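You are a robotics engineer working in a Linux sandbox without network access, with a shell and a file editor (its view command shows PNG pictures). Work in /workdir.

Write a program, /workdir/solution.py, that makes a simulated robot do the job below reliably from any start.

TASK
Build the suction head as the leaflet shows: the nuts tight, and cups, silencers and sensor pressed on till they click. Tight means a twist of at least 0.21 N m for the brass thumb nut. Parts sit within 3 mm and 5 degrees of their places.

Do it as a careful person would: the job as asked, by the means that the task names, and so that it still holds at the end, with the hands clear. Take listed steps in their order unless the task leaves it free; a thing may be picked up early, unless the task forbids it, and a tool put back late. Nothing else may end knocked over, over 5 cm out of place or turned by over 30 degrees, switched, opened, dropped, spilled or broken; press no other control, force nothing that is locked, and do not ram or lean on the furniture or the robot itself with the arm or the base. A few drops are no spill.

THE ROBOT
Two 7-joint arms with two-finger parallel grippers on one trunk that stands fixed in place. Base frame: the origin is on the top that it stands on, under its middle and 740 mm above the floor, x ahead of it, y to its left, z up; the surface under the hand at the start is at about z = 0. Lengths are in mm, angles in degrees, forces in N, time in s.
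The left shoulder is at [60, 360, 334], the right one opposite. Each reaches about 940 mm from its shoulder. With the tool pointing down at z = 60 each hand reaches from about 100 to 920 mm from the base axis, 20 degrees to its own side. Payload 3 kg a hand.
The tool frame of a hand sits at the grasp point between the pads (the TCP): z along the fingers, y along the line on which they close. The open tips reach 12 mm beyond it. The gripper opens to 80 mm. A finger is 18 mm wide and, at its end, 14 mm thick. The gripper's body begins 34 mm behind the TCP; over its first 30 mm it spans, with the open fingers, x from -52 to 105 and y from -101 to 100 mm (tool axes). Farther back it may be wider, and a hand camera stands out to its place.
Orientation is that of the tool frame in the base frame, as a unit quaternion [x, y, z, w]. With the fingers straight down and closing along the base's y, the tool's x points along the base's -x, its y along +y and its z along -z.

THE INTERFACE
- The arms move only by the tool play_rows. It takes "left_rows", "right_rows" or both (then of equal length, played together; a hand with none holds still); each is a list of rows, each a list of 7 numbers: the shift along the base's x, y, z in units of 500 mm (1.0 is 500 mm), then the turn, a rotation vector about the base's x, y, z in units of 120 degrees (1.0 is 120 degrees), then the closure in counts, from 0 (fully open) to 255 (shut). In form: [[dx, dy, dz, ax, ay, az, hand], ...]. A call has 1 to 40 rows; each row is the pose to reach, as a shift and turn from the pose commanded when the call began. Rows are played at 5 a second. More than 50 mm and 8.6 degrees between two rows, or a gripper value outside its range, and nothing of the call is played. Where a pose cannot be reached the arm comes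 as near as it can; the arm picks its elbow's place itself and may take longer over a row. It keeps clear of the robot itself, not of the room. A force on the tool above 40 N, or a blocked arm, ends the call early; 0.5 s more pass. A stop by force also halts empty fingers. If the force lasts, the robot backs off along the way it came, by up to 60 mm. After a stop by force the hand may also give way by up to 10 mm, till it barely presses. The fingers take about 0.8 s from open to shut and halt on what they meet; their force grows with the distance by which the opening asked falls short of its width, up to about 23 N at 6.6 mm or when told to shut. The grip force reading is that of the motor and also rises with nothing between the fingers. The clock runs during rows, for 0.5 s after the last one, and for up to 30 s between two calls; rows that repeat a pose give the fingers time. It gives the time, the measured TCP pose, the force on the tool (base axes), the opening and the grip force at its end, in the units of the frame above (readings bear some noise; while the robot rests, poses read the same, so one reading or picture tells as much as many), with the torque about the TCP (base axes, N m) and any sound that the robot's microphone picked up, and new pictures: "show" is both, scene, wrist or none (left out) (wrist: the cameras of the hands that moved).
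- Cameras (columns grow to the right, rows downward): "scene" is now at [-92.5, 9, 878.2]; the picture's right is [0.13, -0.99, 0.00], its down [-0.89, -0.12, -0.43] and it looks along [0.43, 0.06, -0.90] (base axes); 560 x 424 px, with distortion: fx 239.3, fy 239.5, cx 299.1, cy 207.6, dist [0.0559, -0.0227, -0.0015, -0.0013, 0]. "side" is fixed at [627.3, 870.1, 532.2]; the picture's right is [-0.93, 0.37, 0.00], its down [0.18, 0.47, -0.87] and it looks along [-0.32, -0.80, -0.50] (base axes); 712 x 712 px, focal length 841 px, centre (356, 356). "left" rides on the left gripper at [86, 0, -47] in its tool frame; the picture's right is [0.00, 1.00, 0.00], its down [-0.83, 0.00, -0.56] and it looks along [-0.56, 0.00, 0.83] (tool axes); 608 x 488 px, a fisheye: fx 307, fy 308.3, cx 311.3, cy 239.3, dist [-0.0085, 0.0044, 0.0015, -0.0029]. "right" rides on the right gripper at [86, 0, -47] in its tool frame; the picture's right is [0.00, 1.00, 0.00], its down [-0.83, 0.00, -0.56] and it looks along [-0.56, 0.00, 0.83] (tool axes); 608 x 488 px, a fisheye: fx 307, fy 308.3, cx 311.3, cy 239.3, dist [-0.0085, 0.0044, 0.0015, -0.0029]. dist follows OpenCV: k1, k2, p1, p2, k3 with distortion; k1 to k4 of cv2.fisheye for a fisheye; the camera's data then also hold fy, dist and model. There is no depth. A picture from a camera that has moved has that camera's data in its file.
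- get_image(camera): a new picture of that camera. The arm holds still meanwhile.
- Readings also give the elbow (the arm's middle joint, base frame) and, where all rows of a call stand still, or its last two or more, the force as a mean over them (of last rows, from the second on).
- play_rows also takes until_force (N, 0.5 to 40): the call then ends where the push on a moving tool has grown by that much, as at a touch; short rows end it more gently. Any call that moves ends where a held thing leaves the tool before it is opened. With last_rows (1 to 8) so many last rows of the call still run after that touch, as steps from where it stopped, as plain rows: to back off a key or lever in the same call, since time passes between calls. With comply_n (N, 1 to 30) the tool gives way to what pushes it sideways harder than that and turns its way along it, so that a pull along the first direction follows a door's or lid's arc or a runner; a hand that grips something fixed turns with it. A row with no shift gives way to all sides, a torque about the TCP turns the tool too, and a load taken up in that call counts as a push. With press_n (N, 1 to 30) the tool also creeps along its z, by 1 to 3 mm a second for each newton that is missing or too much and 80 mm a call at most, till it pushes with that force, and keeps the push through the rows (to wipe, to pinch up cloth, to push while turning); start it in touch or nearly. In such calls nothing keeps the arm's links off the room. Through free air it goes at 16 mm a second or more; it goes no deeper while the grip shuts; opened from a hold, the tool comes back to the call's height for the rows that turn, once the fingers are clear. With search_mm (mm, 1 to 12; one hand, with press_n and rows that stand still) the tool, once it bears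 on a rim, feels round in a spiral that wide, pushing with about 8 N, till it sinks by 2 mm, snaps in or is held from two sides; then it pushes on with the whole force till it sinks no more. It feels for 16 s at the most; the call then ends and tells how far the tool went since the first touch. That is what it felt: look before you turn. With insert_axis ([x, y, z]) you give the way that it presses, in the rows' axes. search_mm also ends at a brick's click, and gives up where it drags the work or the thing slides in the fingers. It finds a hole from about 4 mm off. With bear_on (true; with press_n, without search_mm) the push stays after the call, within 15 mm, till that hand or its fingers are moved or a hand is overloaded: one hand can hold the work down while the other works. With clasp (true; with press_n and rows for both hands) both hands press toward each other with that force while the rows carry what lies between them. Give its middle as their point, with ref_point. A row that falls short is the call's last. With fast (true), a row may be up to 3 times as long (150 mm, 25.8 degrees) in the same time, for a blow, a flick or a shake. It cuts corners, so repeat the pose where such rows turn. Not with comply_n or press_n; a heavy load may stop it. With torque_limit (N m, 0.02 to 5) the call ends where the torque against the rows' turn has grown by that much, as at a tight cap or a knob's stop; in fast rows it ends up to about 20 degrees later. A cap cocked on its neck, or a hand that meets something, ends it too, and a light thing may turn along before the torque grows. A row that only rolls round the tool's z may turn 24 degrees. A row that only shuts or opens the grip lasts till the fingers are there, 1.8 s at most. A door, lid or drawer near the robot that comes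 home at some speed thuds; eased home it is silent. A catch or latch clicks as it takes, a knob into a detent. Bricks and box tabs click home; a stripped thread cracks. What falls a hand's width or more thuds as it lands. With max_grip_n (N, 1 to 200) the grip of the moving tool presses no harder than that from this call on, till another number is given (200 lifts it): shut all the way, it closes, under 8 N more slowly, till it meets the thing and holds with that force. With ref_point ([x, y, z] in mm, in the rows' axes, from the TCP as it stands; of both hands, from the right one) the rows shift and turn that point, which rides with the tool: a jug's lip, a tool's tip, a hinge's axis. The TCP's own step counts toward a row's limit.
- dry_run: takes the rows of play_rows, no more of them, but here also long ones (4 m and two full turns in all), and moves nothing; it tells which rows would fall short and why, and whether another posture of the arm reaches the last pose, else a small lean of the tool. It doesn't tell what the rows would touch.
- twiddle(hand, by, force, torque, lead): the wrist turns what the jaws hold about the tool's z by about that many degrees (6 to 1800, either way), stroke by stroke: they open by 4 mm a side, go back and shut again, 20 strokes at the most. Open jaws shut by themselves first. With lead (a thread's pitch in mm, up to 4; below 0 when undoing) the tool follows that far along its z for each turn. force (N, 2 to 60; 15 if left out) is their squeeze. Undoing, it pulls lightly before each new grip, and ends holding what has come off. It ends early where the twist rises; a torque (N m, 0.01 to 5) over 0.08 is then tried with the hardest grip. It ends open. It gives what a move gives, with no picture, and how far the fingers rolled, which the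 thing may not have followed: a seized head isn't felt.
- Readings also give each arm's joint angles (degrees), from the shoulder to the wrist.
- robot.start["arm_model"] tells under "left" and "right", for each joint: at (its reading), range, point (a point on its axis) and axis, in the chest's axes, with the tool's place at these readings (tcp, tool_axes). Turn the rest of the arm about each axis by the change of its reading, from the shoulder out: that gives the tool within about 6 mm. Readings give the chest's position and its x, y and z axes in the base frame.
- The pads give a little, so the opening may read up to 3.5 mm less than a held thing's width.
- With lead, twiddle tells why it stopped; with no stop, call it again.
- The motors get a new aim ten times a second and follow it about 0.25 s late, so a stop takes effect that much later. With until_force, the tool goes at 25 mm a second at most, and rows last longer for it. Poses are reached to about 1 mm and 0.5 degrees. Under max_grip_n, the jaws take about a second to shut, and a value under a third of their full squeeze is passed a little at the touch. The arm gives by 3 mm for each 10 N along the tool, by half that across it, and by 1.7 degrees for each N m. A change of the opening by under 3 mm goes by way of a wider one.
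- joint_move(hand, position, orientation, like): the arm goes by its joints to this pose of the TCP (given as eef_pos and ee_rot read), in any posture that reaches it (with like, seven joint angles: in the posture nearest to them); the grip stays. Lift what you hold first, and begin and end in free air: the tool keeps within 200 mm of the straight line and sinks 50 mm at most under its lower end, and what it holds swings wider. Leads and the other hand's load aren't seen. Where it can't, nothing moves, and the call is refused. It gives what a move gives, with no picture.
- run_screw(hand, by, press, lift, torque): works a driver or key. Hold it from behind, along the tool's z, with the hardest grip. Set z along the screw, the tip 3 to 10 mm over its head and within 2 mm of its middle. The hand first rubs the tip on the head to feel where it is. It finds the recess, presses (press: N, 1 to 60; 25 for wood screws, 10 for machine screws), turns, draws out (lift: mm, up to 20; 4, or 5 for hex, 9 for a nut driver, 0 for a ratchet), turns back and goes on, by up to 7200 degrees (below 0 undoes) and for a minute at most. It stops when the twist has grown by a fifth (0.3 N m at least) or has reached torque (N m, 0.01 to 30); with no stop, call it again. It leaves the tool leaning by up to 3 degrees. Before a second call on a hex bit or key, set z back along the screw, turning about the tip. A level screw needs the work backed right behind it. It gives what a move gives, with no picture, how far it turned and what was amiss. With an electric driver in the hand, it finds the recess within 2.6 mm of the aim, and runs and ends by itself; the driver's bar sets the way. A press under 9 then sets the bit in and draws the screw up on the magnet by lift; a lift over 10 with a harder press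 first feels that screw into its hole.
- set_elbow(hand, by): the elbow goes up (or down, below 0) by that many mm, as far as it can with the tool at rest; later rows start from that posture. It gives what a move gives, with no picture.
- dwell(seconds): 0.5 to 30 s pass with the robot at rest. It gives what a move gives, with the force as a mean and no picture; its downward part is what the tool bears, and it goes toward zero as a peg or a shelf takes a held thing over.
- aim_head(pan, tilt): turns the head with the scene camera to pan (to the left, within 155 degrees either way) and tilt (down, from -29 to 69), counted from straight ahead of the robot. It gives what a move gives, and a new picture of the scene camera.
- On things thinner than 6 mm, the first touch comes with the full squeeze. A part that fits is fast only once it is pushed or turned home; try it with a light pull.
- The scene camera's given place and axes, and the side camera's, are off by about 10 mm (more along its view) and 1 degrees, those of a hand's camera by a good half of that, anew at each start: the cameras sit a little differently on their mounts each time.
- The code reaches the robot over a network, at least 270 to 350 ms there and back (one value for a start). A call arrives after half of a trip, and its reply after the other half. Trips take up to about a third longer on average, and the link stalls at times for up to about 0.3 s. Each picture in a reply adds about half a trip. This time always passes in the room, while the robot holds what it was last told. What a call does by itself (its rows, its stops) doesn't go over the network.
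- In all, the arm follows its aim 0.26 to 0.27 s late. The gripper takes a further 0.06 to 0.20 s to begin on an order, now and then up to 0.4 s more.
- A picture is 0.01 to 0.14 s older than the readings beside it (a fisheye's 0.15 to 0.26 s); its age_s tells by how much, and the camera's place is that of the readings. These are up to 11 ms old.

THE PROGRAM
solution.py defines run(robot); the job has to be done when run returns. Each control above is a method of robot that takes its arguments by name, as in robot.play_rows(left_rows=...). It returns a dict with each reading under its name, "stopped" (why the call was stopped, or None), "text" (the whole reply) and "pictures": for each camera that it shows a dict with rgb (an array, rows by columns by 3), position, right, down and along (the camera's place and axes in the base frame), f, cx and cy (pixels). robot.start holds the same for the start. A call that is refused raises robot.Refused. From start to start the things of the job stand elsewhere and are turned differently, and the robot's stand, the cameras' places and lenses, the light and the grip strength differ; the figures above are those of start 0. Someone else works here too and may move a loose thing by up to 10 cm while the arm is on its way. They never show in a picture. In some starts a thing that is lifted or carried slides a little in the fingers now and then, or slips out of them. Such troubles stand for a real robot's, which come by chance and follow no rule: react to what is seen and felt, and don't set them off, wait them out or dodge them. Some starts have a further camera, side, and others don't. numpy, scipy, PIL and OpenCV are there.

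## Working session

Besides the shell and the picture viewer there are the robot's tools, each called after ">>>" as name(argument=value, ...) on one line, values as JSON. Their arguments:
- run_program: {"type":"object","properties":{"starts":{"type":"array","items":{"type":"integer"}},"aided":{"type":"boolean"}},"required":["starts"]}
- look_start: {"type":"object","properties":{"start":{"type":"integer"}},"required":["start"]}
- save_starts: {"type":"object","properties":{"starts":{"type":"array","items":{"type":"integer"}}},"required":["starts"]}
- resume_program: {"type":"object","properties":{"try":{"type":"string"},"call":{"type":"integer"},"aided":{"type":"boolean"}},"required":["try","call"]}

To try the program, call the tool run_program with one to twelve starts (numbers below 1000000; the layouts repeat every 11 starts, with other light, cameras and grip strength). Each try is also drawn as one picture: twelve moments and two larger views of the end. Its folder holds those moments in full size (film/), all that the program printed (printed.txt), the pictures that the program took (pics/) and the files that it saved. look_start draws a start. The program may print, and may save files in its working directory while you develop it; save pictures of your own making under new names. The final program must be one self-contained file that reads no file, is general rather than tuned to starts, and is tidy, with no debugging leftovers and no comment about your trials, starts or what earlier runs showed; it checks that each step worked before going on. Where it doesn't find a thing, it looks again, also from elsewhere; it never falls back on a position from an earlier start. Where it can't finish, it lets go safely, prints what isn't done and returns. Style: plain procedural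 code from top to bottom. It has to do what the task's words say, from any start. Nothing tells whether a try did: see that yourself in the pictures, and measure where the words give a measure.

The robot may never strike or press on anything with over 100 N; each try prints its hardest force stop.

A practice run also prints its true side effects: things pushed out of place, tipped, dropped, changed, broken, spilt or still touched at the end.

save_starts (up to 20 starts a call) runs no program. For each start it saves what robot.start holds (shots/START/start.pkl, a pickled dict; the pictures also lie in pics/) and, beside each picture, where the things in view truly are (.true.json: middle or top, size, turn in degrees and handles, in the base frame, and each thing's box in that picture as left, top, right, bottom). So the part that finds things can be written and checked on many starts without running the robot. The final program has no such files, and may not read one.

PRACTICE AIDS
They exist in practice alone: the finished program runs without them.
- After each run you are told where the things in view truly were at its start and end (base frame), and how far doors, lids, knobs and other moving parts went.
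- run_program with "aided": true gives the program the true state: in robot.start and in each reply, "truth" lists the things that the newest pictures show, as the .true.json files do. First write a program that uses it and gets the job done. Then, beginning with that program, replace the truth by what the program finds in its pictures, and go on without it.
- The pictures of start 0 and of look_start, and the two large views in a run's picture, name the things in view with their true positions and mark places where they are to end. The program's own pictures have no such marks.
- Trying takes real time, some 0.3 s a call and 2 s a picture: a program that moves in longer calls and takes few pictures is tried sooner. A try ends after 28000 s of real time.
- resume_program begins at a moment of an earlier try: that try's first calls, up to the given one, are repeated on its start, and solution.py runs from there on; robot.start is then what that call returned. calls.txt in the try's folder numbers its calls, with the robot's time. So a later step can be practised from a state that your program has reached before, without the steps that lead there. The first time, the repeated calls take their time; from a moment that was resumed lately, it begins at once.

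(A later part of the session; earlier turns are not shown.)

View /workdir/start0/pics/000_side.png

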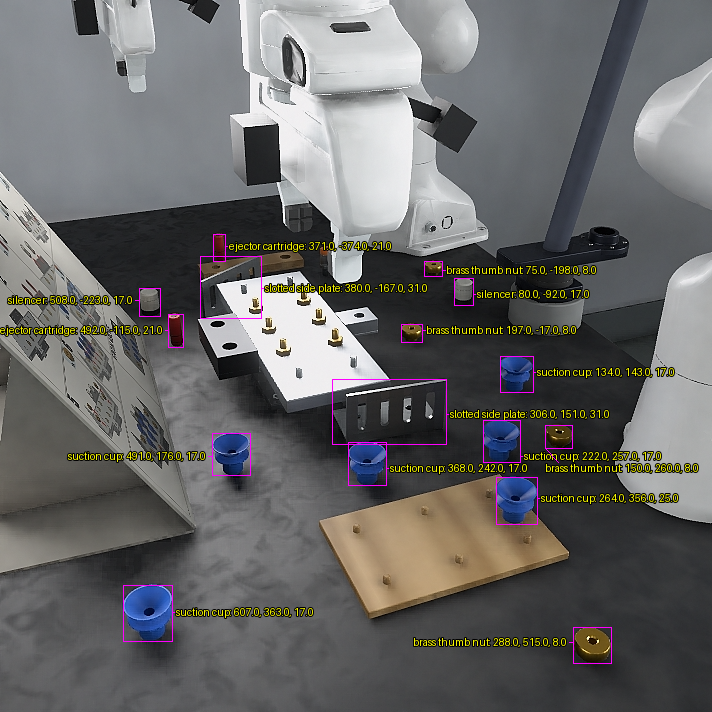

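```bash
cd /workdir; cat dev/o1.txt dev/o2.txt | cut -c1-220; ls v shots* start0/pics; cat dev/mont.py; cat dev/sl.sh
```

```text
1 nut [178. 440.   8.] rel [-188.  240.] t0 y0 0.9s  l cost 160 grip [18. 30. 40.] slide [0. 0.] end [163. 725.  18.  60.  40.] table
1 nut [160. 720.   8.] rel [-205.  520.] t0 y29 0.5s  l cost 132 grip [20. 75.  0.] slide [0. 0.] end [160. 720.  20.  60.   0.] table
1 nut [160. 720.   8.] rel [-205.  520.] t0 y14 0.5s  l cost 132 grip [20. 75.  0.] slide [0. 0.] end [160. 720.  20.  60.   0.] table
1 nut [160. 720.   8.] rel [-205.  520.] t0 y0 0.5s  l cost 132 grip [20. 75.  0.] slide [0. 0.] end [160. 720.  20.  60.   0.] table
1 nut [314. 411.   8.] rel [-51. 211.] t0 y0 0.8s  l cost 180 grip [ 19. 255. -20.] slide [0. 0.] end [157. 721.  19. 330. -20.] table
1 nut [420.  22.   8.] rel [  55. -178.] t0 y0 0.5s  NO PLAN 0
1 cup [335. 732.  16.] rel [-30. 532.] t0 y0 1.4s  l cost 34 grip [27. 60. 10.] slide [0. 0.] end [333. 258.  93. 315.  10.] seat
1 cup [ 85. 572.  16.] rel [-280.  372.] t0 y0 1.9s  l cost 149 grip [27. 90. 30.] slide [0. 0.] end [159. 718.  27.  60.  30.] table
1 total 15
2 nut [133.  33.   8.] rel [-181.  -17.] t0 y0 0.6s  r cost 77 grip [ 20. 240.   0.] slide [0. 0.] end [283. 166.  82.  90.   0.] seat
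2 nut [ 358. -390.    8.] rel [  43. -439.] t0 y0 0.4s  r cost 136 grip [20.  0.  0.] slide [0. 0.] end [ 540. -370.   20.    0.    0.] table
2 nut [ 540. -370.    8.] rel [ 225. -420.] t0 y0 0.2s  r cost 129 grip [20.  0.  0.] slide [0. 0.] end [ 540. -370.   20.    0.    0.] table
2 nut [ 540. -370.    8.] rel [ 225. -420.] t0 y0 0.2s  r cost 129 grip [20.  0.  0.] slide [0. 0.] end [ 540. -370.   20.    0.    0.] table
2 nut [ 540. -370.    8.] rel [ 225. -420.] t0 y0 0.2s  r cost 129 grip [20.  0.  0.] slide [0. 0.] end [ 540. -370.   20.    0.    0.] table
2 nut [ 279. -438.    8.] rel [ -37. -488.] t0 y0 0.2s  r cost 144 grip [ 19. 345.  20.] slide [0. 0.] end [ 523. -490.   19.    0.   20.] table
2 nut [ 520. -490.    8.] rel [ 205. -540.] t0 y14 0.2s  r cost 129 grip [ 20. 345.   0.] slide [0. 0.] end [ 520. -490.   20.    0.    0.] table
2 nut [ 520. -490.    8.] rel [ 205. -540.] t0 y29 0.2s  r cost 129 grip [ 20. 345.   0.] slide [0. 0.] end [ 520. -490.   20.    0.    0.] table
2 nut [ 520. -490.    8.] rel [ 205. -540.] t0 y44 0.2s  r cost 129 grip [ 20. 345.   0.] slide [0. 0.] end [ 520. -490.   20.    0.    0.] table
2 cup [347. 417.  24.] rel [ 33. 368.] t0 y0 1.0s  l cost 47 grip [43. 15. 10.] slide [0. 0.] end [283.  49. 100. 315.  10.] seat
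2 cup [184. 336.  16.] rel [-131.  287.] t70 y171 0.2s  NO PLAN 0
2 cup [ 41. 229.  16.] rel [-274.  179.] t0 y0 0.5s  r cost 33 grip [ 27.  90. -20.] slide [0. 0.] end [283.  -7.  93.  60. -20.] seat
2 sensor [397. -19.  22.] rel [ 82. -69.] t0 y0 2.3s  NO PLAN 0
2 total 14
3 nut [164. 440.   8.] rel [-201.  441.] t0 y0 0.3s  l cost 161 grip [17. 60. 50.] slide [0. 0.] end [526. 523.  17.  30.  50.] table
3 nut [520. 520.   8.] rel [155. 520.] t0 y-29 0.2s  l cost 130 grip [20. 15.  0.] slide [0. 0.] end [540. 520.  20.   0.   0.] table
3 nut [540. 520.   8.] rel [175. 520.] t0 y-44 0.2s  l cost 130 grip [20. 15.  0.] slide [0. 0.] end [540. 520.  20.   0.   0.] table
3 nut [540. 520.   8.] rel [175. 520.] t0 y-59 0.2s  l cost 130 grip [20. 15.  0.] slide [0. 0.] end [540. 520.  20.   0.   0.] table
3 nut [528. 319.   8.] rel [163. 319.] t0 y0 0.4s  l cost 129 grip [20.  0.  0.] slide [0. 0.] end [540. 520.  20.   0.   0.] table
3 nut [540. 520.   8.] rel [175. 520.] t0 y0 0.2s  l cost 130 grip [20. 15.  0.] slide [0. 0.] end [540. 520.  20.   0.   0.] table
3 nut [540. 520.   8.] rel [175. 520.] t0 y-14 0.2s  l cost 130 grip [20. 15.  0.] slide [0. 0.] end [540. 520.  20.   0.   0.] table
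3 nut [540. 520.   8.] rel [175. 520.] t0 y-29 0.2s  l cost 130 grip [20. 15.  0.] slide [0. 0.] end [540. 520.  20.   0.   0.] table
3 cup [ 92. 224.  16.] rel [-273.  224.] t0 y0 0.5s  r cost 25 grip [ 27. 105. -10.] slide [0. 0.] end [397.   0.  93.  45. -10.] seat
3 cup [413. 218.  16.] rel [ 48. 218.] t0 y0 1.2s  l cost 30 grip [ 27. 270. -10.] slide [0. 0.] end [333. -59.  93. 240. -10.] seat
3 cup [476. 140.  16.] rel [111. 140.] t0 y0 1.8s  l cost 49 grip [ 27. 210.   0.] slide [0. 0.] end [397. -58.  92. 225.   0.] seat
3 total 13
4 cartridge [ 335. -394.   21.] rel [ -30. -494.] t0 y0 1.1s  l cost 59 grip [ 37. 285.   0.] slide [0. 0.] end [453.  70.  79. 315.   0.] seat
4 nut [485. 140.   8.] rel [120.  40.] t0 y0 0.9s  NO PLAN 0
4 nut [512.  31.   8.] rel [147. -69.] t0 y0 0.8s  r cost 183 grip [19. 15. 20.] slide [0. 0.] end [ 543. -280.   19.    0.   20.] table
4 nut [ 540. -280.    8.] rel [ 174. -380.] t0 y-14 0.2s  l cost 59 grip [ 20. 315.   0.] slide [0. 0.] end [397. -16.  82. -90.   0.] seat
4 cup [302. 360.  16.] rel [-63. 260.] t0 y0 1.5s  r cost 57 grip [ 27.  75. -20.] slide [0. 0.] end [397. 101.  93.  90. -20.] seat
4 cup [466. 271.  16.] rel [101. 171.] t0 y0 1.6s  l cost 36 grip [ 27. 240. -10.] slide [0. 0.] end [397.  42.  93. 240. -10.] seat
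4 total 15
5 silencer [ 168. -424.   16.] rel [-198. -423.] t0 y0 0.8s  l cost 125 grip [ 32. 195. -20.] slide [0. 0.] end [454.  33.  96. 255. -20.] seat
5 silencer [ 264. -435.   16.] rel [-102. -435.] t0 y0 1.6s  l cost 65 grip [ 24. 285. -10.] slide [0. 0.] end [453. -30.  88. 315. -10.] seat
5 nut [452. 494.   8.] rel [ 87. 494.] t0 y0 0.2s  l cost 130 grip [20. 15.  0.] slide [0. 0.] end [520. 520.  20.   0.   0.] table
5 nut [520. 520.   8.] rel [156. 520.] t0 y-14 0.2s  l cost 130 grip [20. 15.  0.] slide [0. 0.] end [520. 520.  20.   0.   0.] table
5 nut [520. 520.   8.] rel [156. 520.] t0 y-29 0.2s  l cost 130 grip [20. 15.  0.] slide [0. 0.] end [520. 520.  20.   0.   0.] table
5 nut [520. 520.   8.] rel [156. 520.] t0 y-44 0.2s  l cost 130 grip [20. 15.  0.] slide [0. 0.] end [520. 520.  20.   0.   0.] table
5 nut [518. -40.   8.] rel [153. -40.] t0 y0 0.9s  NO PLAN 1
5 cup [286. 487.  16.] rel [-79. 487.] t0 y0 1.4s  l cost 34 grip [27. 30. 20.] slide [0. 0.] end [396.  59.  93. 300.  20.] seat
5 cup [201. 405.  16.] rel [-163.  405.] t0 y0 0.7s  r cost 56 grip [ 27. 165.   0.] slide [0. 0.] end [333.  58.  92. 135.   0.] seat
5 cup [516.  73.  16.] rel [151.  73.] t0 y0 1.7s  l cost 44 grip [ 27. 345.  20.] slide [0. 0.] end [332. -57.  93. 315.  20.] seat
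5 total 16
6 nut [160. -36.   8.] rel [-155.   64.] t0 y0 0.7s  r cost 51 grip [ 20. 135.   0.] slide [0. 0.] end [347.  16.  82.  90.   0.] seat
6 nut [ 490. -390.    8.] rel [ 176. -290.] t0 y0 0.4s  r cost 131 grip [20.  0.  0.] slide [0. 0.] end [ 500. -560.   20.    0.    0.] table
6 nut [ 500. -560.    8.] rel [ 185. -460.] t0 y0 0.2s  r cost 129 grip [ 20. 330.   0.] slide [0. 0.] end [ 500. -560.   20.  330.    0.] table
6 nut [ 500. -560.    8.] rel [ 185. -460.] t0 y0 0.2s  r cost 129 grip [ 20. 330.   0.] slide [0. 0.] end [ 500. -560.   20.  330.    0.] table
6 nut [ 500. -560.    8.] rel [ 185. -460.] t0 y0 0.2s  r cost 129 grip [ 20. 330.   0.] slide [0. 0.] end [ 500. -560.   20.  330.    0.] table
6 nut [ 248. -547.    8.] rel [ -66. -447.] t0 y0 0.2s  r cost 139 grip [ 20. 315.  10.] slide [0. 0.] end [ 441. -641.   20.  330.   10.] table
6 nut [ 440. -640.    8.] rel [ 126. -540.] t0 y14 0.2s  r cost 129 grip [ 20. 315.   0.] slide [0. 0.] end [ 440. -640.   20.  330.    0.] table
6 nut [ 440. -640.    8.] rel [ 126. -540.] t0 y29 0.2s  r cost 129 grip [ 20. 315.   0.] slide [0. 0.] end [ 440. -640.   20.  330.    0.] table
6 nut [ 440. -640.    8.] rel [ 126. -540.] t0 y44 0.2s  r cost 129 grip [ 20. 315.   0.] slide [0. 0.] end [ 440. -640.   20.  330.    0.] table
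6 cup [216. 385.  16.] rel [-100.  485.] t0 y0 0.5s  r cost 51 grip [ 27. 165.   0.] slide [0. 0.] end [283. -42.  92. 120.   0.] seat
6 cup [ 31. 224.  16.] rel [-284.  324.] t0 y0 0.5s  r cost 30 grip [ 27.  90. -10.] slide [0. 0.] end [ 283. -100.   93.   90.  -10.] seat
6 cup [116.  52.  16.] rel [-199.  152.] t0 y0 1.0s  r cost 55 grip [27. 90. 20.] slide [0. 0.] end [ 282. -159.   93.   60.   20.] seat
6 cup [451. -46.  16.] rel [136.  55.] t0 y0 1.7s  NO PLAN 0
6 total 15
7 silencer [ 448. -133.   16.] rel [  83. -133.] t0 y0 1.3s  r cost 66 grip [ 24. 330.  20.] slide [12.  0.] end [453.  29.  88. 345.  20.] seat
7 plate [370. 131.  31.] rel [  5. 131.] t0 y89 0.2s  NO PLAN 0
7 nut [266. 484.   8.] rel [-99. 485.] t0 y0 0.3s  l cost 145 grip [19. 30. 20.] slide [0. 0.] end [523. 519.  19.   0.  20.] table
7 nut [520. 519.   8.] rel [155. 520.] t0 y-29 0.2s  l cost 130 grip [20. 15.  0.] slide [0. 0.] end [520. 519.  20.   0.   0.] table
7 nut [520. 519.   8.] rel [155. 520.] t0 y-44 0.2s  l cost 130 grip [20. 15.  0.] slide [0. 0.] end [520. 519.  20.   0.   0.] table
7 nut [520. 519.   8.] rel [155. 520.] t0 y-59 0.2s  l cost 130 grip [20. 15.  0.] slide [0. 0.] end [520. 519.  20.   0.   0.] table
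7 nut [138.   4.   8.] rel [-226.    5.] t0 y0 0.5s  l cost 151 grip [ 20. 210. -10.] slide [0. 0.] end [ 121. -139.   20.  240.  -10.] table
7 nut [ 208. -437.    8.] rel [-157. -437.] t0 y0 0.5s  r cost 153 grip [ 18. 330.  40.] slide [0. 0.] end [ 506. -541.   18.    0.   40.] table
7 nut [ 500. -541.    8.] rel [ 135. -540.] t0 y30 0.2s  r cost 129 grip [ 20. 330.   0.] slide [0. 0.] end [ 500. -541.   20.  330.    0.] table
7 nut [ 500. -541.    8.] rel [ 135. -540.] t0 y30 0.2s  r cost 129 grip [ 20. 330.   0.] slide [0. 0.] end [ 500. -541.   20.  330.    0.] table
7 nut [ 500. -541.    8.] rel [ 135. -540.] t0 y30 0.2s  r cost 129 grip [ 20. 330.   0.] slide [0. 0.] end [ 500. -541.   20.  330.    0.] table
7 cup [ 64. 237.  16.] rel [-300.  238.] t0 y0 0.5s  r cost 39 grip [ 27.  90. -20.] slide [0. 0.] end [333.   0.  93.  60. -20.] seat
7 total 16
8 cartridge [ 174. -548.   21.] rel [-191. -448.] t0 y0 0.7s  r cost 148 grip [ 37. 300.  30.] slide [0. 0.] end [ 341. -641.   37.  330.   30.] table
8 nut [478.  15.   8.] rel [113. 116.] t0 y0 0.9s  r cost 85 grip [ 20. 195.   0.] slide [0. 0.] end [397.  16.  82.  90.   0.] seat
8 cup [266. 334.  16.] rel [-99. 434.] t70 y77 0.4s  r cost 97 grip [ 29. 168.  30.] slide [0. 0.] end [128. 110.  29. 120.  30.] table
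8 cup [120. 100.  16.] rel [-245.  200.] t70 y29 0.5s  r cost 17 grip [ 18. 120.  10.] slide [0. 0.] end [132.  99.  18.  90.  10.] table
8 cup [120. 100.  16.] rel [-245.  200.] t70 y0 0.4s  r cost 9 grip [18. 90.  5.] slide [0. 0.] end [132. 100.  18.  90.   5.] table
8 cup [120. 100.  16.] rel [-245.  200.] t70 y0 0.4s  r cost 9 grip [18. 90.  5.] slide [0. 0.] end [132. 100.  18.  90.   5.] table
8 sensor [ 262. -164.   22.] rel [-103.  -64.] t0 y0 1.9s  l cost 52 grip [ 33.   0. -10.] slide [0. 0.] end [ 279. -100.   76.  315.  -10.] seat
8 total 13
9 cartridge [ 295. -182.   21.] rel [-70. -82.] t0 y0 1.4s  l cost 90 grip [ 43.   0. -20.] slide [-12.   0.] end [450. -69.  85. 330. -20.] seat
9 silencer [ 114. -240.   16.] rel [-251. -140.] t0 y0 0.5s  l cost 38 grip [ 24. 240. -10.] slide [0. 0.] end [453. -71.  88. 285. -10.] seat
9 plate [ 303. -293.   31.] rel [ -62. -193.] t0 y-76 0.2s  r cost 38 grip [54. 13. 15.] slide [  0. -12.] end [ 365. -258.  112.   -0.   15.] seat
9 nut [ 301. -498.    8.] rel [ -63. -398.] t0 y0 0.3s  r cost 139 grip [ 20. 330.  10.] slide [0. 0.] end [ 461. -621.   20.  330.   10.] table
9 cup [261. -18.  16.] rel [-104.   82.] t0 y0 1.9s  r cost 50 grip [ 27. 345. -20.] slide [0. 0.] end [ 396. -158.   93.  120.  -20.] seat
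9 total 13
10 cartridge [ 144. -535.   21.] rel [-220. -335.] t0 y0 1.2s  r cost 150 grip [ 37. 300.  30.] slide [0. 0.] end [ 361. -741.   37.  330.   30.] table
10 silencer [ 121. -488.   16.] rel [-243. -288.] t0 y0 0.7s  r cost 158 grip [ 24. 300.  50.] slide [0. 0.] end [ 360. -740.   24.  330.   50.] table
10 plate [ 401. -406.   31.] rel [  36. -206.] t0 y94 0.4s  r cost 64 grip [ 54.   5. -15.] slide [0. 0.] end [ 317. -358.  112. -180.  -15.] seat
10 nut [ 243. -144.    8.] rel [-122.   57.] t0 y0 0.8s  l cost 146 grip [ 20. 345. -10.] slide [0. 0.] end [ 159. -140.   20.  330.  -10.] table
10 nut [ 160. -140.    8.] rel [-205.   60.] t0 y-15 0.7s  l cost 130 grip [ 20. 285.   0.] slide [0. 0.] end [ 160. -140.   20.  270.    0.] table
10 nut [ 160. -140.    8.] rel [-205.   60.] t0 y-30 0.7s  l cost 130 grip [ 20. 285.   0.] slide [0. 0.] end [ 160. -140.   20.  270.    0.] table
10 nut [ 160. -140.    8.] rel [-205.   60.] t0 y-44 0.7s  l cost 130 grip [ 20. 285.   0.] slide [0. 0.] end [ 160. -140.   20.  270.    0.] table
10 nut [ 213. -406.    8.] rel [-151. -206.] t0 y0 0.5s  l cost 79 grip [ 20. 180.   0.] slide [0. 0.] end [ 333. -316.   82.  -90.    0.] seat
10 cup [250. 244.  16.] rel [-115.  444.] t70 y101 0.3s  r cost 76 grip [ 26. 191.  10.] slide [0. 0.] end [125. 171.  26. 150.  10.] table
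10 cup [120. 159.  16.] rel [-245.  360.] t70 y59 0.4s  r cost 14 grip [ 18. 150.  10.] slide [0. 0.] end [127. 170.  18. 150.  10.] table
10 cup [120. 159.  16.] rel [-245.  360.] t70 y59 0.4s  r cost 14 grip [ 18. 150.  10.] slide [0. 0.] end [127. 170.  18. 150.  10.] table
10 cup [120. 159.  16.] rel [-245.  360.] t70 y59 0.4s  r cost 14 grip [ 18. 150.  10.] slide [0. 0.] end [127. 170.  18. 150.  10.] table
10 cup [323.  63.  16.] rel [-42. 263.] t70 y-112 0.4s  l cost 232 grip [  23. -112.    0.] slide [0. 0.] end [540. 280.  23. 300.   0.] table
10 cup [540. 280.  16.] rel [175. 480.] t70 y-59 0.2s  l cost 13 grip [18. 30.  5.] slide [0. 0.] end [540. 267.  18.   0.   5.] table
10 cup [540. 280.  16.] rel [175. 480.] t70 y-90 0.2s  l cost 9 grip [18.  0.  5.] slide [0. 0.] end [540. 267.  18.   0.   5.] table
10 cup [540. 280.  16.] rel [175. 480.] t70 y-90 0.2s  l cost 9 grip [18.  0.  5.] slide [0. 0.] end [540. 267.  18.   0.   5.] table
10 cup [78. 47. 16.] rel [-287.  248.] t0 y0 0.7s  r cost 184 grip [33. 75. 50.] slide [ 0. 12.] end [120. 123.  33.  90.  50.] table
10 cup [120. 120.  16.] rel [-245.  320.] t0 y14 2.2s  r cost 36 grip [ 27. 105.  10.] slide [0. 0.] end [ 332. -259.   93.   60.   10.] seat
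10 cup [117. -18.  16.] rel [-248.  182.] t0 y0 0.7s  l cost 168 grip [ 28. 345.  50.] slide [0. 0.] end [ 138. -140.   28.    0.   50.] table
10 sensor [ 459. -295.   22.] rel [ 95. -94.] t0 y0 2.2s  r cost 182 grip [ 40. 345.  30.] slide [0. 0.] end [ 422. -684.   40.  300.   30.] table
10 sensor [ 420. -680.   22.] rel [  55. -480.] t0 y-45 2.3s  r cost 41 grip [ 33. 315.  10.] slide [0. 0.] end [ 279. -200.   76.   30.   10.] seat
10 total 21
11 nut [289. 515.   8.] rel [-77. 515.] t0 y0 0.2s  l cost 139 grip [20. 30. 10.] slide [0. 0.] end [522. 520.  20.   0.  10.] table
11 nut [520. 520.   8.] rel [155. 520.] t0 y-29 0.2s  l cost 130 grip [20. 15.  0.] slide [0. 0.] end [520. 520.  20.   0.   0.] table
11 nut [520. 520.   8.] rel [155. 520.] t0 y-44 0.2s  l cost 130 grip [20. 15.  0.] slide [0. 0.] end [520. 520.  20.   0.   0.] table
11 nut [520. 520.   8.] rel [155. 520.] t0 y-59 0.2s  l cost 130 grip [20. 15.  0.] slide [0. 0.] end [520. 520.  20.   0.   0.] table
11 nut [150. 261.   8.] rel [-215.  261.] t0 y0 0.4s  r cost 62 grip [ 20. 135.   0.] slide [0. 0.] end [397. 116.  82.  90.   0.] seat
11 cup [264. 356.  24.] rel [-101.  356.] t0 y0 0.9s  r cost 55 grip [ 43.  75. -10.] slide [0. 0.] end [396.  57. 100.  30. -10.] seat
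11 total 12
shots:
0
1
10
11
12
13
14
15
16
17
18
19
2
3
4
5
6
7
8
9

start0/pics:
000_left.json
000_left.png
000_right.json
000_right.png
000_scene.json
000_scene.png
000_side.json
000_side.png

v:
a.png
scenes.png
sides1.png
sides2.png
import sys,cv2,numpy as np,os
def mont(files,out,cols=3,scale=1.0):
    ims=[]
    for f in files:
        i=cv2.imread(f) if isinstance(f,str) else f
        if scale!=1: i=cv2.resize(i,None,fx=scale,fy=scale,interpolation=cv2.INTER_CUBIC if scale>1 else cv2.INTER_AREA)
        if isinstance(f,str): cv2.putText(i,os.path.basename(f)[:-4],(5,18),0,0.55,(0,255,255),1)
        ims.append(i)
    H=max(i.shape[0] for i in ims);W=max(i.shape[1] for i in ims)
    ims=[cv2.copyMakeBorder(i,0,H-i.shape[0],0,W-i.shape[1],0) for i in ims]
    cols=min(cols,len(ims))
    while len(ims)%cols: ims.append(np.zeros_like(ims[0]))
    cv2.imwrite(out,np.vstack([np.hstack(ims[i:i+cols]) for i in range(0,len(ims),cols)]))
if __name__=='__main__':
    mont(sys.argv[3:],'/workdir/v/a.png',int(sys.argv[1]),float(sys.argv[2]))
#!/bin/bash
sed -E "s/the force on the tool changed by as much as was a?/FORCE/; s/ \((left|right) hand\)//; s/it sank and bears again, or is held from two.*s[id]* \[/SANK [/; s/the (left|right) tool went since the first touch/went/; s/ +/ /g; s/\[\] \[\]//; s/\[ ?-?[0-9.e+-]+ +-?[0-9.e+-]+ +(-?[0-9.e+-]+) ?\] F/yaw \1 F/" "$@"
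```

```bash
cd /workdir; tail -40 solution.py | cut -c1-260; for r in 010 011 012; do echo == $r; dev/sl.sh runs/${r}_start3/log.txt | cut -c1-230 | head -40; done
```

```text
def brief(r,h,tag):
    extra=[l for l in r['text'].split('\n') if not l.startswith(SKIP) or 'sound' in l]
    R=pose(h)[1]
    say(tag,'t',r['time_s'],r[h+'_eef_pos'],np.round(Rot.from_matrix(R@DOWN.T).as_rotvec(degrees=True),1),'F',r[h+'_ft_force'],'M',r[h+'_moment'],'op',r[h+'_opening'],r[h+'_finger_force'],'|',(r['stopped'] or '')[11:80],[e for e in extra if not e.startswith('s
def mv(robot,h,p,R=None,w=None,tag='',**kw):
    if w is not None: S['grip'][h]=int(round(255*(1-w/80)))
    c=S['cmd'].get(h) or pose(h)
    global say
    s0=say; say=lambda *a:0
    r=go(robot,{h:(c[0] if p is None else p,c[1] if R is None else R)},tag=tag,**kw); say=s0
    if r['stopped'] or 'press_n' in kw: S['cmd'][h]=pose(h)
    brief(r,h,tag); return r
def tw(robot,h,**kw):
    r=note(robot.twiddle(hand=h,**kw),'tw'); S['cmd'][h]=pose(h); S['grip'][h]=int(round(255*(1-r[h+'_opening']/80))); brief(r,h,'tw %s'%kw); return r
def pick(robot,h,xy,z,R,w,tag):
    mv(robot,h,(*xy,150),R,w,tag+' above'); mv(robot,h,(*xy,z+45),tag='pre',hold=2,show='wrist'); mv(robot,h,(*xy,z),step=12,tag='down'); mv(robot,h,None,w=0,hold=2,tag='shut'); mv(robot,h,(*xy,170),step=25,tag='lift',hold=2,show='wrist')
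def cnt(w): return int(round(255*(1-w/80)))
def stroke(n,k=1,w=35,A=80):
    rows=[]
    for _ in range(k):
        rows+=[[0,0,0,0,0,0,255]]
        rows+=[[0,0,0,0,0,-A*i/n/120,255] for i in range(1,n+1)]
        rows+=[[0,0,0,0,0,-A/120,cnt(w)]]
        m=int(np.ceil(A/23))
        rows+=[[0,0,0,0,0,-A*i/m/120,cnt(w)] for i in range(m-1,-1,-1)]
    return rows
def run(robot):
    note(dict(robot.start),'start'); h='right'; S['grip'][h]=255; xy=np.array((333,-116))
    try:
        mv(robot,h,None,w=35,tag='open')
        mv(robot,h,(*xy,88),ori(130),turn=8,tag='back')
        r=note(robot.play_rows(right_rows=stroke(4,3),torque_limit=0.15)); brief(r,h,'turn fast')
        S['cmd'][h]=pose(h); S['grip'][h]=255
        for lim,z,dx in ((0.3,82,0),(0.35,82,0),(0.4,82,0),(0.5,82,0),(0.3,77,0),(0.35,77,0),(0.4,77,0),(0.5,77,0),(0.3,82,5),(0.4,82,5),(0.3,84.5,0),(0.35,84.5,0)):
            mv(robot,h,None,w=35,tag='open')
            mv(robot,h,(xy[0],xy[1]+dx,z),ori(118),turn=8,tag='back')
            r=note(robot.play_rows(right_rows=stroke(7,1,A=36)[:8],torque_limit=lim)); brief(r,h,'turn %s %d %d'%(lim,z,dx))
            S['cmd'][h]=pose(h); S['grip'][h]=255
        mv(robot,h,None,w=35,tag='open',show='wrist')
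    finally: save()
== 010
open t 302.1 [333.0, -116.0, 87.7] yaw 50.2 F [0.3, 1.0, -0.2] M [-0.04, 0.0, -0.03] op 35.3 0.1 | 
back t 303.8 [333.5, -115.6, 88.0] yaw 130.3 F [0.5, -0.9, -0.5] M [-0.01, 0.04, -0.01] op 35.3 0.1 | 
shut t 305.1 [333.1, -116.0, 87.7] yaw 129.8 F [-1.8, -2.5, 0.0] M [-0.01, 0.01, 0.02] op 26.9 19.8 | 
turn t 308.4 [333.9, -114.3, 87.8] yaw 60.6 F [-0.4, -0.1, 0.3] M [0.06, 0.06, 0.16] op 25.2 19.6 | row 10: the torque grew by the amount asked; the command [] [(' plate', [366.0, -128.0, 89.0], -90.0, 0), ('mb nut', [333.0, -116.
dwell t 310.6 [333.9, -114.3, 87.8] yaw 60.5 F [0.0, 0.7, 0.8] M [-0.04, -0.05, 0.06] op 25.1 20.0 | 
open t 312.4 [333.9, -114.3, 87.7] yaw 60.3 F [-1.1, -0.8, -0.4] M [0.0, -0.02, 0.03] op 35.2 0.1 | 
back t 313.6 [333.7, -114.2, 87.5] yaw 98.1 F [0.2, -0.3, 0.0] M [-0.03, 0.04, 0.02] op 35.2 0.1 | 
down t 314.8 [332.3, -116.1, 82.8] yaw 97.5 F [0.3, 0.2, -0.9] M [0.03, -0.01, -0.01] op 35.2 0.1 | 
shut t 316.0 [333.0, -116.5, 82.8] yaw 97.5 F [2.1, -0.2, 0.0] M [0.02, -0.01, -0.01] op 26.7 19.7 | 
turn 0.3 t 319.1 [333.1, -115.7, 82.7] yaw 74.9 F [0.0, -0.4, 0.5] M [0.0, -0.02, -0.02] op 27.1 20.1 | row 10: the torque grew by the amount asked; the command [] [('mb nut', [333.0, -116.0, 70.0], -97.0, 0)]
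time_s: 319.1
left_eef_pos: [400.2, 399.8, 201.4]
left_ee_rot: [0.0, 1.0, 0.0, 0.0]
left_ft_force: [0.8, -0.5, -0.1]
left_moment: [0.02, -0.02, 0.0]
left_opening: 80.0
left_finger_force: 0.1
left_joint angles: [1.0, -23.6, -8.8, 164.7, -5.6, 38.8, -2.7]
left_elbow: [8.8, 372.9, 660.5]
right_eef_pos: [333.1, -115.7, 82.7]
right_ee_rot: [-0.608, 0.794, 0.001, -0.002]
right_ft_force: [0.0, -0.4, 0.5]
right_moment: [0.0, -0.02, -0.02]
right_opening: 27.1
right_finger_force: 20.1
right_joint angles: [18.3, 4.8, 21.7, 161.6, -6.9, 14.2, -28.3]
right_elbow: [147.8, -295.5, 643.8]
right joints allow a turn about the tool's z of: [150.0, -220.0]
chest position: [-0.1, 0.0, 334.0]
chest axes: [[1.0, 0.0, 0.0], [0.0, 1.0, 0.0], [0.0, 0.0, 1.0]]
stops so far: 1, the hardest at 40 N
stopped in row 10: the torque grew by the amount asked; the commanded pose is now the measured one
dwell t 321.2 [333.1, -115.7, 82.6] yaw 75. F [-0.4, 1.9, 1.0] M [0.0, 0.05, -0.1] op 27.1 20.2 | 
open t 322.4 [333.1, -115.8, 82.6] yaw 75. F [0.5, 0.7, -0.1] M [0.04, 0.0, -0.02] op 35.2 0.0 | 
back t 323.7 [333.1, -115.9, 82.4] yaw 98.5 F [-0.6, 0.0, 0.2] M [-0.02, -0.04, 0.0] op 35.2 0.0 | 
down t 324.7 [332.6, -116.8, 81.3] yaw 98.2 F [-0.5, -1.1, 0.1] M [-0.07, 0.0, 0.0] op 35.2 0.1 | 
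shut t 326.0 [333.0, -116.7, 81.5] yaw 98.3 F [1.9, 0.9, -0.2] M [-0.04, -0.04, 0.13] op 26.5 19.9 | 
turn 0.4 t 329.3 [333.2, -115.8, 81.3] yaw 74.5 F [-0.1, 1.4, 0.4] M [0.02, 0.06, -0.06] op 27.0 19.6 | row 10: the torque grew by the amount asked; the command [] [('mb nut', [333.0, -116.0, 70.0], -97.0, 0)]
time_s: 329.3
left_eef_pos: [400.2, 399.9, 201.4]
== 011
open t 302.1 [333.0, -116.0, 87.7] yaw 50.2 F [0.3, 1.0, -0.2] M [-0.04, 0.0, -0.03] op 35.3 0.1 | 
back t 305.1 [333.7, -115.6, 88.3] yaw 130.3 F [-0.1, 0.7, -0.3] M [0.02, 0.06, -0.04] op 35.3 0.1 | 
turn 0.25 4 4 t 318.2 [333.7, -115.9, 87.8] yaw 130.4 F [-0.1, -0.7, -0.1] M [0.04, 0.03, -0.01] op 34.8 0.1 | [] [(' plate', [366.0, -128.0, 89.0], -90.0, 0), ('mb nut', [333.0, -116.0, 70.0], -97.0, 0)]
turn 0.25 4 1 t 320.8 [334.0, -114.8, 88.1] yaw 57.6 F [0.3, 0.1, 0.7] M [-0.03, -0.03, -0.03] op 35.4 0.0 | row 6: the torque grew by the amount asked; the commande [] [(' plate', [366.0, -128.0, 89.0], -90.0, 0), ('mb nut', [333
open t 322.1 [333.8, -114.8, 88.1] yaw 57.4 F [0.5, 0.7, 0.3] M [0.0, -0.03, 0.03] op 35.4 0.1 | 
back t 325.0 [332.7, -116.2, 87.8] yaw 1.299e+02 F [-0.8, -0.5, 0.5] M [0.0, -0.03, 0.02] op 35.4 0.1 | 
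turn 0.25 10 1 t 327.2 [333.1, -116.5, 87.9] yaw 1.022e+02 F [1.0, -2.0, 1.1] M [0.01, 0.0, 0.24] op 25.5 20.0 | row 6: the torque grew by the amount asked; the commande [] [(' plate', [366.0, -128.0, 89.0], -90.0, 0), ('mb nut', 
open t 329.2 [333.1, -116.5, 87.9] yaw 1.014e+02 F [0.4, -0.5, 0.3] M [0.01, -0.02, 0.01] op 35.6 0.1 | 
back t 330.8 [333.2, -115.7, 88.7] yaw 1.296e+02 F [-0.7, -0.4, 0.5] M [-0.02, 0.03, -0.01] op 35.6 0.0 | 
turn 0.3 10 1 t 336.1 [333.2, -115.6, 88.4] yaw 1.296e+02 F [-0.6, -0.2, -0.3] M [0.0, 0.01, -0.01] op 35.3 0.0 | [] [('mb nut', [333.0, -116.0, 70.0], -97.0, 0)]
turn 0.35 10 1 t 341.4 [332.5, -115.3, 87.9] yaw 1.297e+02 F [-0.3, 0.4, 0.5] M [-0.01, -0.05, 0.0] op 35.3 0.1 | [] [('mb nut', [333.0, -116.0, 70.0], -97.0, 0)]
turn 0.4 10 1 t 346.4 [333.3, -115.7, 88.5] yaw 1.297e+02 F [0.8, -0.1, 0.2] M [-0.01, 0.02, 0.04] op 35.1 0.1 | [] [(' plate', [366.0, -128.0, 89.0], -90.0, 0), ('mb nut', [333.0, -116.0, 70.0], -98.0, 0)]
turn 0.5 10 1 t 351.6 [332.8, -115.7, 88.4] yaw 1.296e+02 F [-0.1, 1.2, 0.7] M [-0.01, 0.0, -0.03] op 34.9 0.1 | [] [('mb nut', [333.0, -116.0, 70.0], -98.0, 0)]
turn 0.6 10 1 t 356.7 [333.2, -115.6, 88.3] yaw 1.298e+02 F [0.3, 0.4, 0.7] M [0.01, -0.02, 0.01] op 35.4 0.1 | [] [('mb nut', [333.0, -116.0, 70.0], -98.0, 0)]
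turn 0.8 10 1 t 361.6 [333.2, -115.4, 88.0] yaw 129.8 F [-1.4, 0.9, -0.1] M [-0.01, 0.0, 0.0] op 34.9 0.1 | [] [('mb nut', [333.0, -116.0, 70.0], -98.0, 0)]
turn 0.4 4 1 t 365.3 [333.3, -115.6, 87.9] yaw 129.8 F [0.6, 0.5, 0.1] M [0.01, 0.0, -0.02] op 34.7 0.0 | [] [(' plate', [366.0, -128.0, 89.0], -90.0, 0), ('mb nut', [333.0, -116.0, 70.0], -98.0, 0)]
open t 366.5 [333.3, -115.7, 87.8] yaw 1.294e+02 F [-0.3, 0.1, 0.0] M [0.0, 0.02, 0.01] op 34.7 0.0 | 
x t 369.4 [333.0, -115.9, 90.1] yaw 49.1 F [-0.6, -0.3, 0.4] M [-0.02, -0.01, 0.0] op 34.7 0.0 | 
touch wall t 370.6 [332.4, -116.3, 86.3] yaw 49.4 F [-0.2, 0.7, -0.4] M [0.03, 0.01, 0.0] op 34.7 0.0 | row 1: the force on the tool passed its limit at 40 N (t 
x t 373.7 [333.2, -116.0, 89.3] yaw 1.298e+02 F [-0.4, 0.5, 0.3] M [0.01, 0.02, 0.03] op 34.7 0.0 | 
touch wall t 375.1 [334.1, -115.6, 84.2] yaw 1.297e+02 F [0.5, -0.2, -0.5] M [-0.01, -0.01, 0.0] op 34.7 0.1 | row 1: FORCE 
x t 376.2 [331.9, -115.9, 99.6] yaw 1.298e+02 F [0.3, 0.5, -0.2] M [-0.02, -0.01, 0.03] op 34.7 0.1 | 
x t 378.1 [332.4, -116.2, 99.7] yaw 90.2 F [-1.0, -0.5, 0.0] M [0.0, 0.0, -0.01] op 11.8 0.1 | 
touch nut t 379.7 [333.1, -116.0, 90.2] yaw 90.4 F [0.0, -0.8, 1.9] M [0.01, -0.01, 0.01] op 11.8 0.0 | row 1: FORCE 
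x t 380.7 [332.1, -116.1, 100.1] yaw 90.4 F [-0.1, -0.5, 0.0] M [0.01, -0.03, -0.01] op 11.8 0.2 | 
{'stopped': None, 'text': 'right hand would fall short: row 3 (row 3: the arm is stretched; short by 257.0 mm and 0.0 degrees; no clear posture reaches the last pose from here)', 'right hand would fall short': 'row 3 (row 3: the a
== 012
open t 302.1 [333.0, -116.0, 87.7] yaw 50.2 F [0.3, 1.0, -0.2] M [-0.04, 0.0, -0.03] op 35.3 0.1 | 
back t 305.1 [333.7, -115.6, 88.3] yaw 130.3 F [-0.1, 0.7, -0.3] M [0.02, 0.06, -0.04] op 35.3 0.1 | 
turn fast t 307.4 [333.4, -115.1, 88.8] yaw 65.9 F [-0.2, -0.5, 0.0] M [0.03, 0.04, 0.08] op 25.2 20.3 | row 5: the torque grew by the amount asked; the commande 
open t 308.6 [333.4, -115.2, 88.8] yaw 65.8 F [0.0, -0.4, 0.3] M [-0.03, -0.03, -0.02] op 35.6 0.0 | 
back t 310.9 [332.8, -116.0, 82.2] yaw 1.18e+02 F [0.1, -0.3, 0.3] M [-0.03, 0.0, -0.01] op 35.6 0.0 | 
turn 0.3 82 0 t 313.2 [332.9, -116.5, 82.2] yaw 105.3 F [1.2, -0.1, 0.5] M [-0.12, 0.03, -0.12] op 25.6 19.9 | row 5: the torque grew by the amount asked; the commande 
open t 314.4 [332.9, -116.4, 82.2] yaw 1.055e+02 F [-0.4, -0.6, 0.9] M [0.01, -0.01, 0.0] op 35.4 0.2 | 
back t 315.7 [333.1, -115.6, 82.0] yaw 1.182e+02 F [0.2, -0.2, -0.3] M [0.02, 0.03, 0.01] op 35.4 0.1 | 
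turn 0.35 82 0 t 317.9 [332.8, -115.9, 81.9] yaw 1.026e+02 F [0.2, -1.2, 0.8] M [-0.05, -0.11, 0.26] op 25.7 20.4 | row 6: the torque grew by the amount asked; the commande 
open t 319.1 [332.8, -115.9, 81.8] yaw 102.6 F [-0.7, -0.4, 0.5] M [0.0, 0.02, -0.02] op 35.6 0.1 | 
back t 320.4 [332.8, -115.9, 81.7] yaw 118. F [-0.2, -0.5, 0.0] M [0.01, 0.0, 0.05] op 35.6 0.0 | 
turn 0.4 82 0 t 323.6 [332.8, -116.2, 81.9] yaw 82.2 F [-0.6, -0.1, -1.1] M [-0.07, -0.06, 0.14] op 27.3 20.2 | 
open t 324.9 [332.8, -116.2, 81.8] yaw 81.7 F [-0.2, -0.4, 0.5] M [-0.01, 0.02, 0.04] op 35.4 0.1 | 
back t 326.8 [333.1, -115.9, 82.6] yaw 117.9 F [-0.2, 1.3, 0.7] M [-0.02, -0.01, -0.03] op 35.4 0.0 | 
turn 0.5 82 0 t 329.8 [332.8, -115.9, 82.2] yaw 81.9 F [0.1, -0.8, -0.5] M [-0.02, -0.08, 0.12] op 27.5 19.5 | 
open t 331.1 [332.8, -115.9, 82.1] yaw 81.9 F [0.2, -0.3, -0.5] M [-0.01, 0.0, 0.04] op 35.3 0.1 | 
back t 333.0 [333.5, -116.0, 76.9] yaw 1.179e+02 F [0.2, 0.3, -0.3] M [-0.02, 0.0, -0.01] op 35.3 0.1 | 
turn 0.3 77 0 t 335.1 [333.1, -116.1, 76.7] yaw 100.6 F [-0.2, 0.2, 0.1] M [-0.04, -0.01, 0.2] op 25.8 20.0 | row 6: the torque grew by the amount asked; the commande 
open t 336.6 [333.1, -116.1, 76.6] yaw 99.9 F [-1.1, 0.2, 0.0] M [0.02, -0.02, -0.01] op 34.6 0.0 | 
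back t 338.1 [333.0, -116.1, 76.5] yaw 1.177e+02 F [-0.8, -0.4, 0.3] M [-0.01, 0.01, 0.03] op 34.6 0.0 | 
turn 0.35 77 0 t 340.7 [333.0, -115.7, 76.6] yaw 97.9 F [0.6, -0.6, 0.3] M [-0.01, -0.13, 0.14] op 26.5 19.8 | row 7: the torque grew by the amount asked; the commande 
open t 342.0 [333.0, -115.7, 76.6] yaw 97.9 F [-0.6, 0.1, 0.3] M [0.01, 0.02, 0.02] op 35.1 0.1 | 
back t 343.6 [332.8, -115.7, 76.9] yaw 117.7 F [-0.3, -1.0, -0.8] M [0.0, 0.01, 0.02] op 35.1 0.0 | 
turn 0.4 77 0 t 346.8 [333.1, -115.4, 76.9] yaw 82.2 F [0.6, -0.6, 0.8] M [0.03, -0.01, 0.18] op 27.5 19.6 | 
open t 348.1 [333.0, -115.4, 76.8] yaw 82. F [0.0, 1.0, -0.2] M [-0.02, 0.0, -0.01] op 35.6 0.0 | 
back t 350.0 [333.1, -116.6, 76.4] yaw 117.7 F [-0.7, 0.4, -0.1] M [0.02, 0.02, 0.0] op 35.6 0.0 | 
turn 0.5 77 0 t 353.8 [333.0, -116.4, 76.8] yaw 81.7 F [0.8, -0.5, -0.3] M [-0.07, -0.03, 0.12] op 27.6 19.7 | 
open t 355.8 [333.0, -116.4, 76.7] yaw 81.7 F [0.3, 0.9, -0.1] M [-0.03, 0.03, 0.0] op 35.7 0.1 | 
back t 357.8 [332.6, -111.4, 81.7] yaw 1.18e+02 F [1.0, 0.3, -0.2] M [-0.01, 0.0, -0.04] op 35.7 0.0 | 
turn 0.3 82 5 t 360.1 [332.2, -111.1, 81.4] yaw 98.5 F [-0.9, 1.9, 0.3] M [0.04, 0.07, 0.05] op 25.6 20.2 | row 7: the torque grew by the amount asked; the commande 
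open t 361.3 [332.2, -111.1, 81.4] yaw 98.6 F [0.7, 0.5, -1.3] M [-0.01, 0.03, 0.01] op 35.6 0.0 | 
back t 362.9 [333.2, -111.6, 81.8] yaw 1.18e+02 F [0.2, 0.2, -1.0] M [-0.02, 0.06, -0.03] op 35.6 0.0 | 
turn 0.4 82 5 t 366.5 [333.9, -108.4, 81.7] yaw 82.5 F [4.6, 9.4, -0.9] M [0.15, 0.14, 0.39] op 27.2 20.1 | 
open t 368.4 [333.9, -108.3, 81.6] yaw 82.5 F [-0.2, -0.2, -0.5] M [-0.01, 0.0, 0.0] op 35.3 0.0 | 
back t 370.2 [332.2, -119.2, 84.3] yaw 117.6 F [0.9, 0.3, -0.3] M [-0.01, -0.04, -0.01] op 35.3 0.1 | 
turn 0.3 84 0 t 372.5 [333.4, -118.5, 85.4] yaw 98.5 F [1.9, 0.5, -0.5] M [-0.05, -0.18, 0.22] op 25.4 20.5 | row 7: the torque grew by the amount asked; the commande 
open t 373.9 [333.4, -118.5, 85.3] yaw 97.9 F [0.1, -0.5, 0.3] M [0.03, -0.02, 0.01] op 35.6 0.0 | 
back t 375.4 [332.8, -115.9, 84.4] yaw 1.175e+02 F [-0.4, -0.1, 0.8] M [0.0, 0.0, -0.02] op 35.6 0.1 | 
turn 0.35 84 0 t 377.7 [332.7, -115.4, 84.5] yaw 97.5 F [-0.7, 0.5, 1.0] M [0.07, 0.11, 0.15] op 25.2 20.1 | row 7: the torque grew by the amount asked; the commande 
open t 379.1 [332.9, -115.4, 84.3] yaw 97.2 F [-0.2, 0.0, 0.5] M [0.02, -0.01, -0.02] op 35.3 0.1 | [] [('mb nut', [333.0, -116.0, 70.0], -102.0, 0)]
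```

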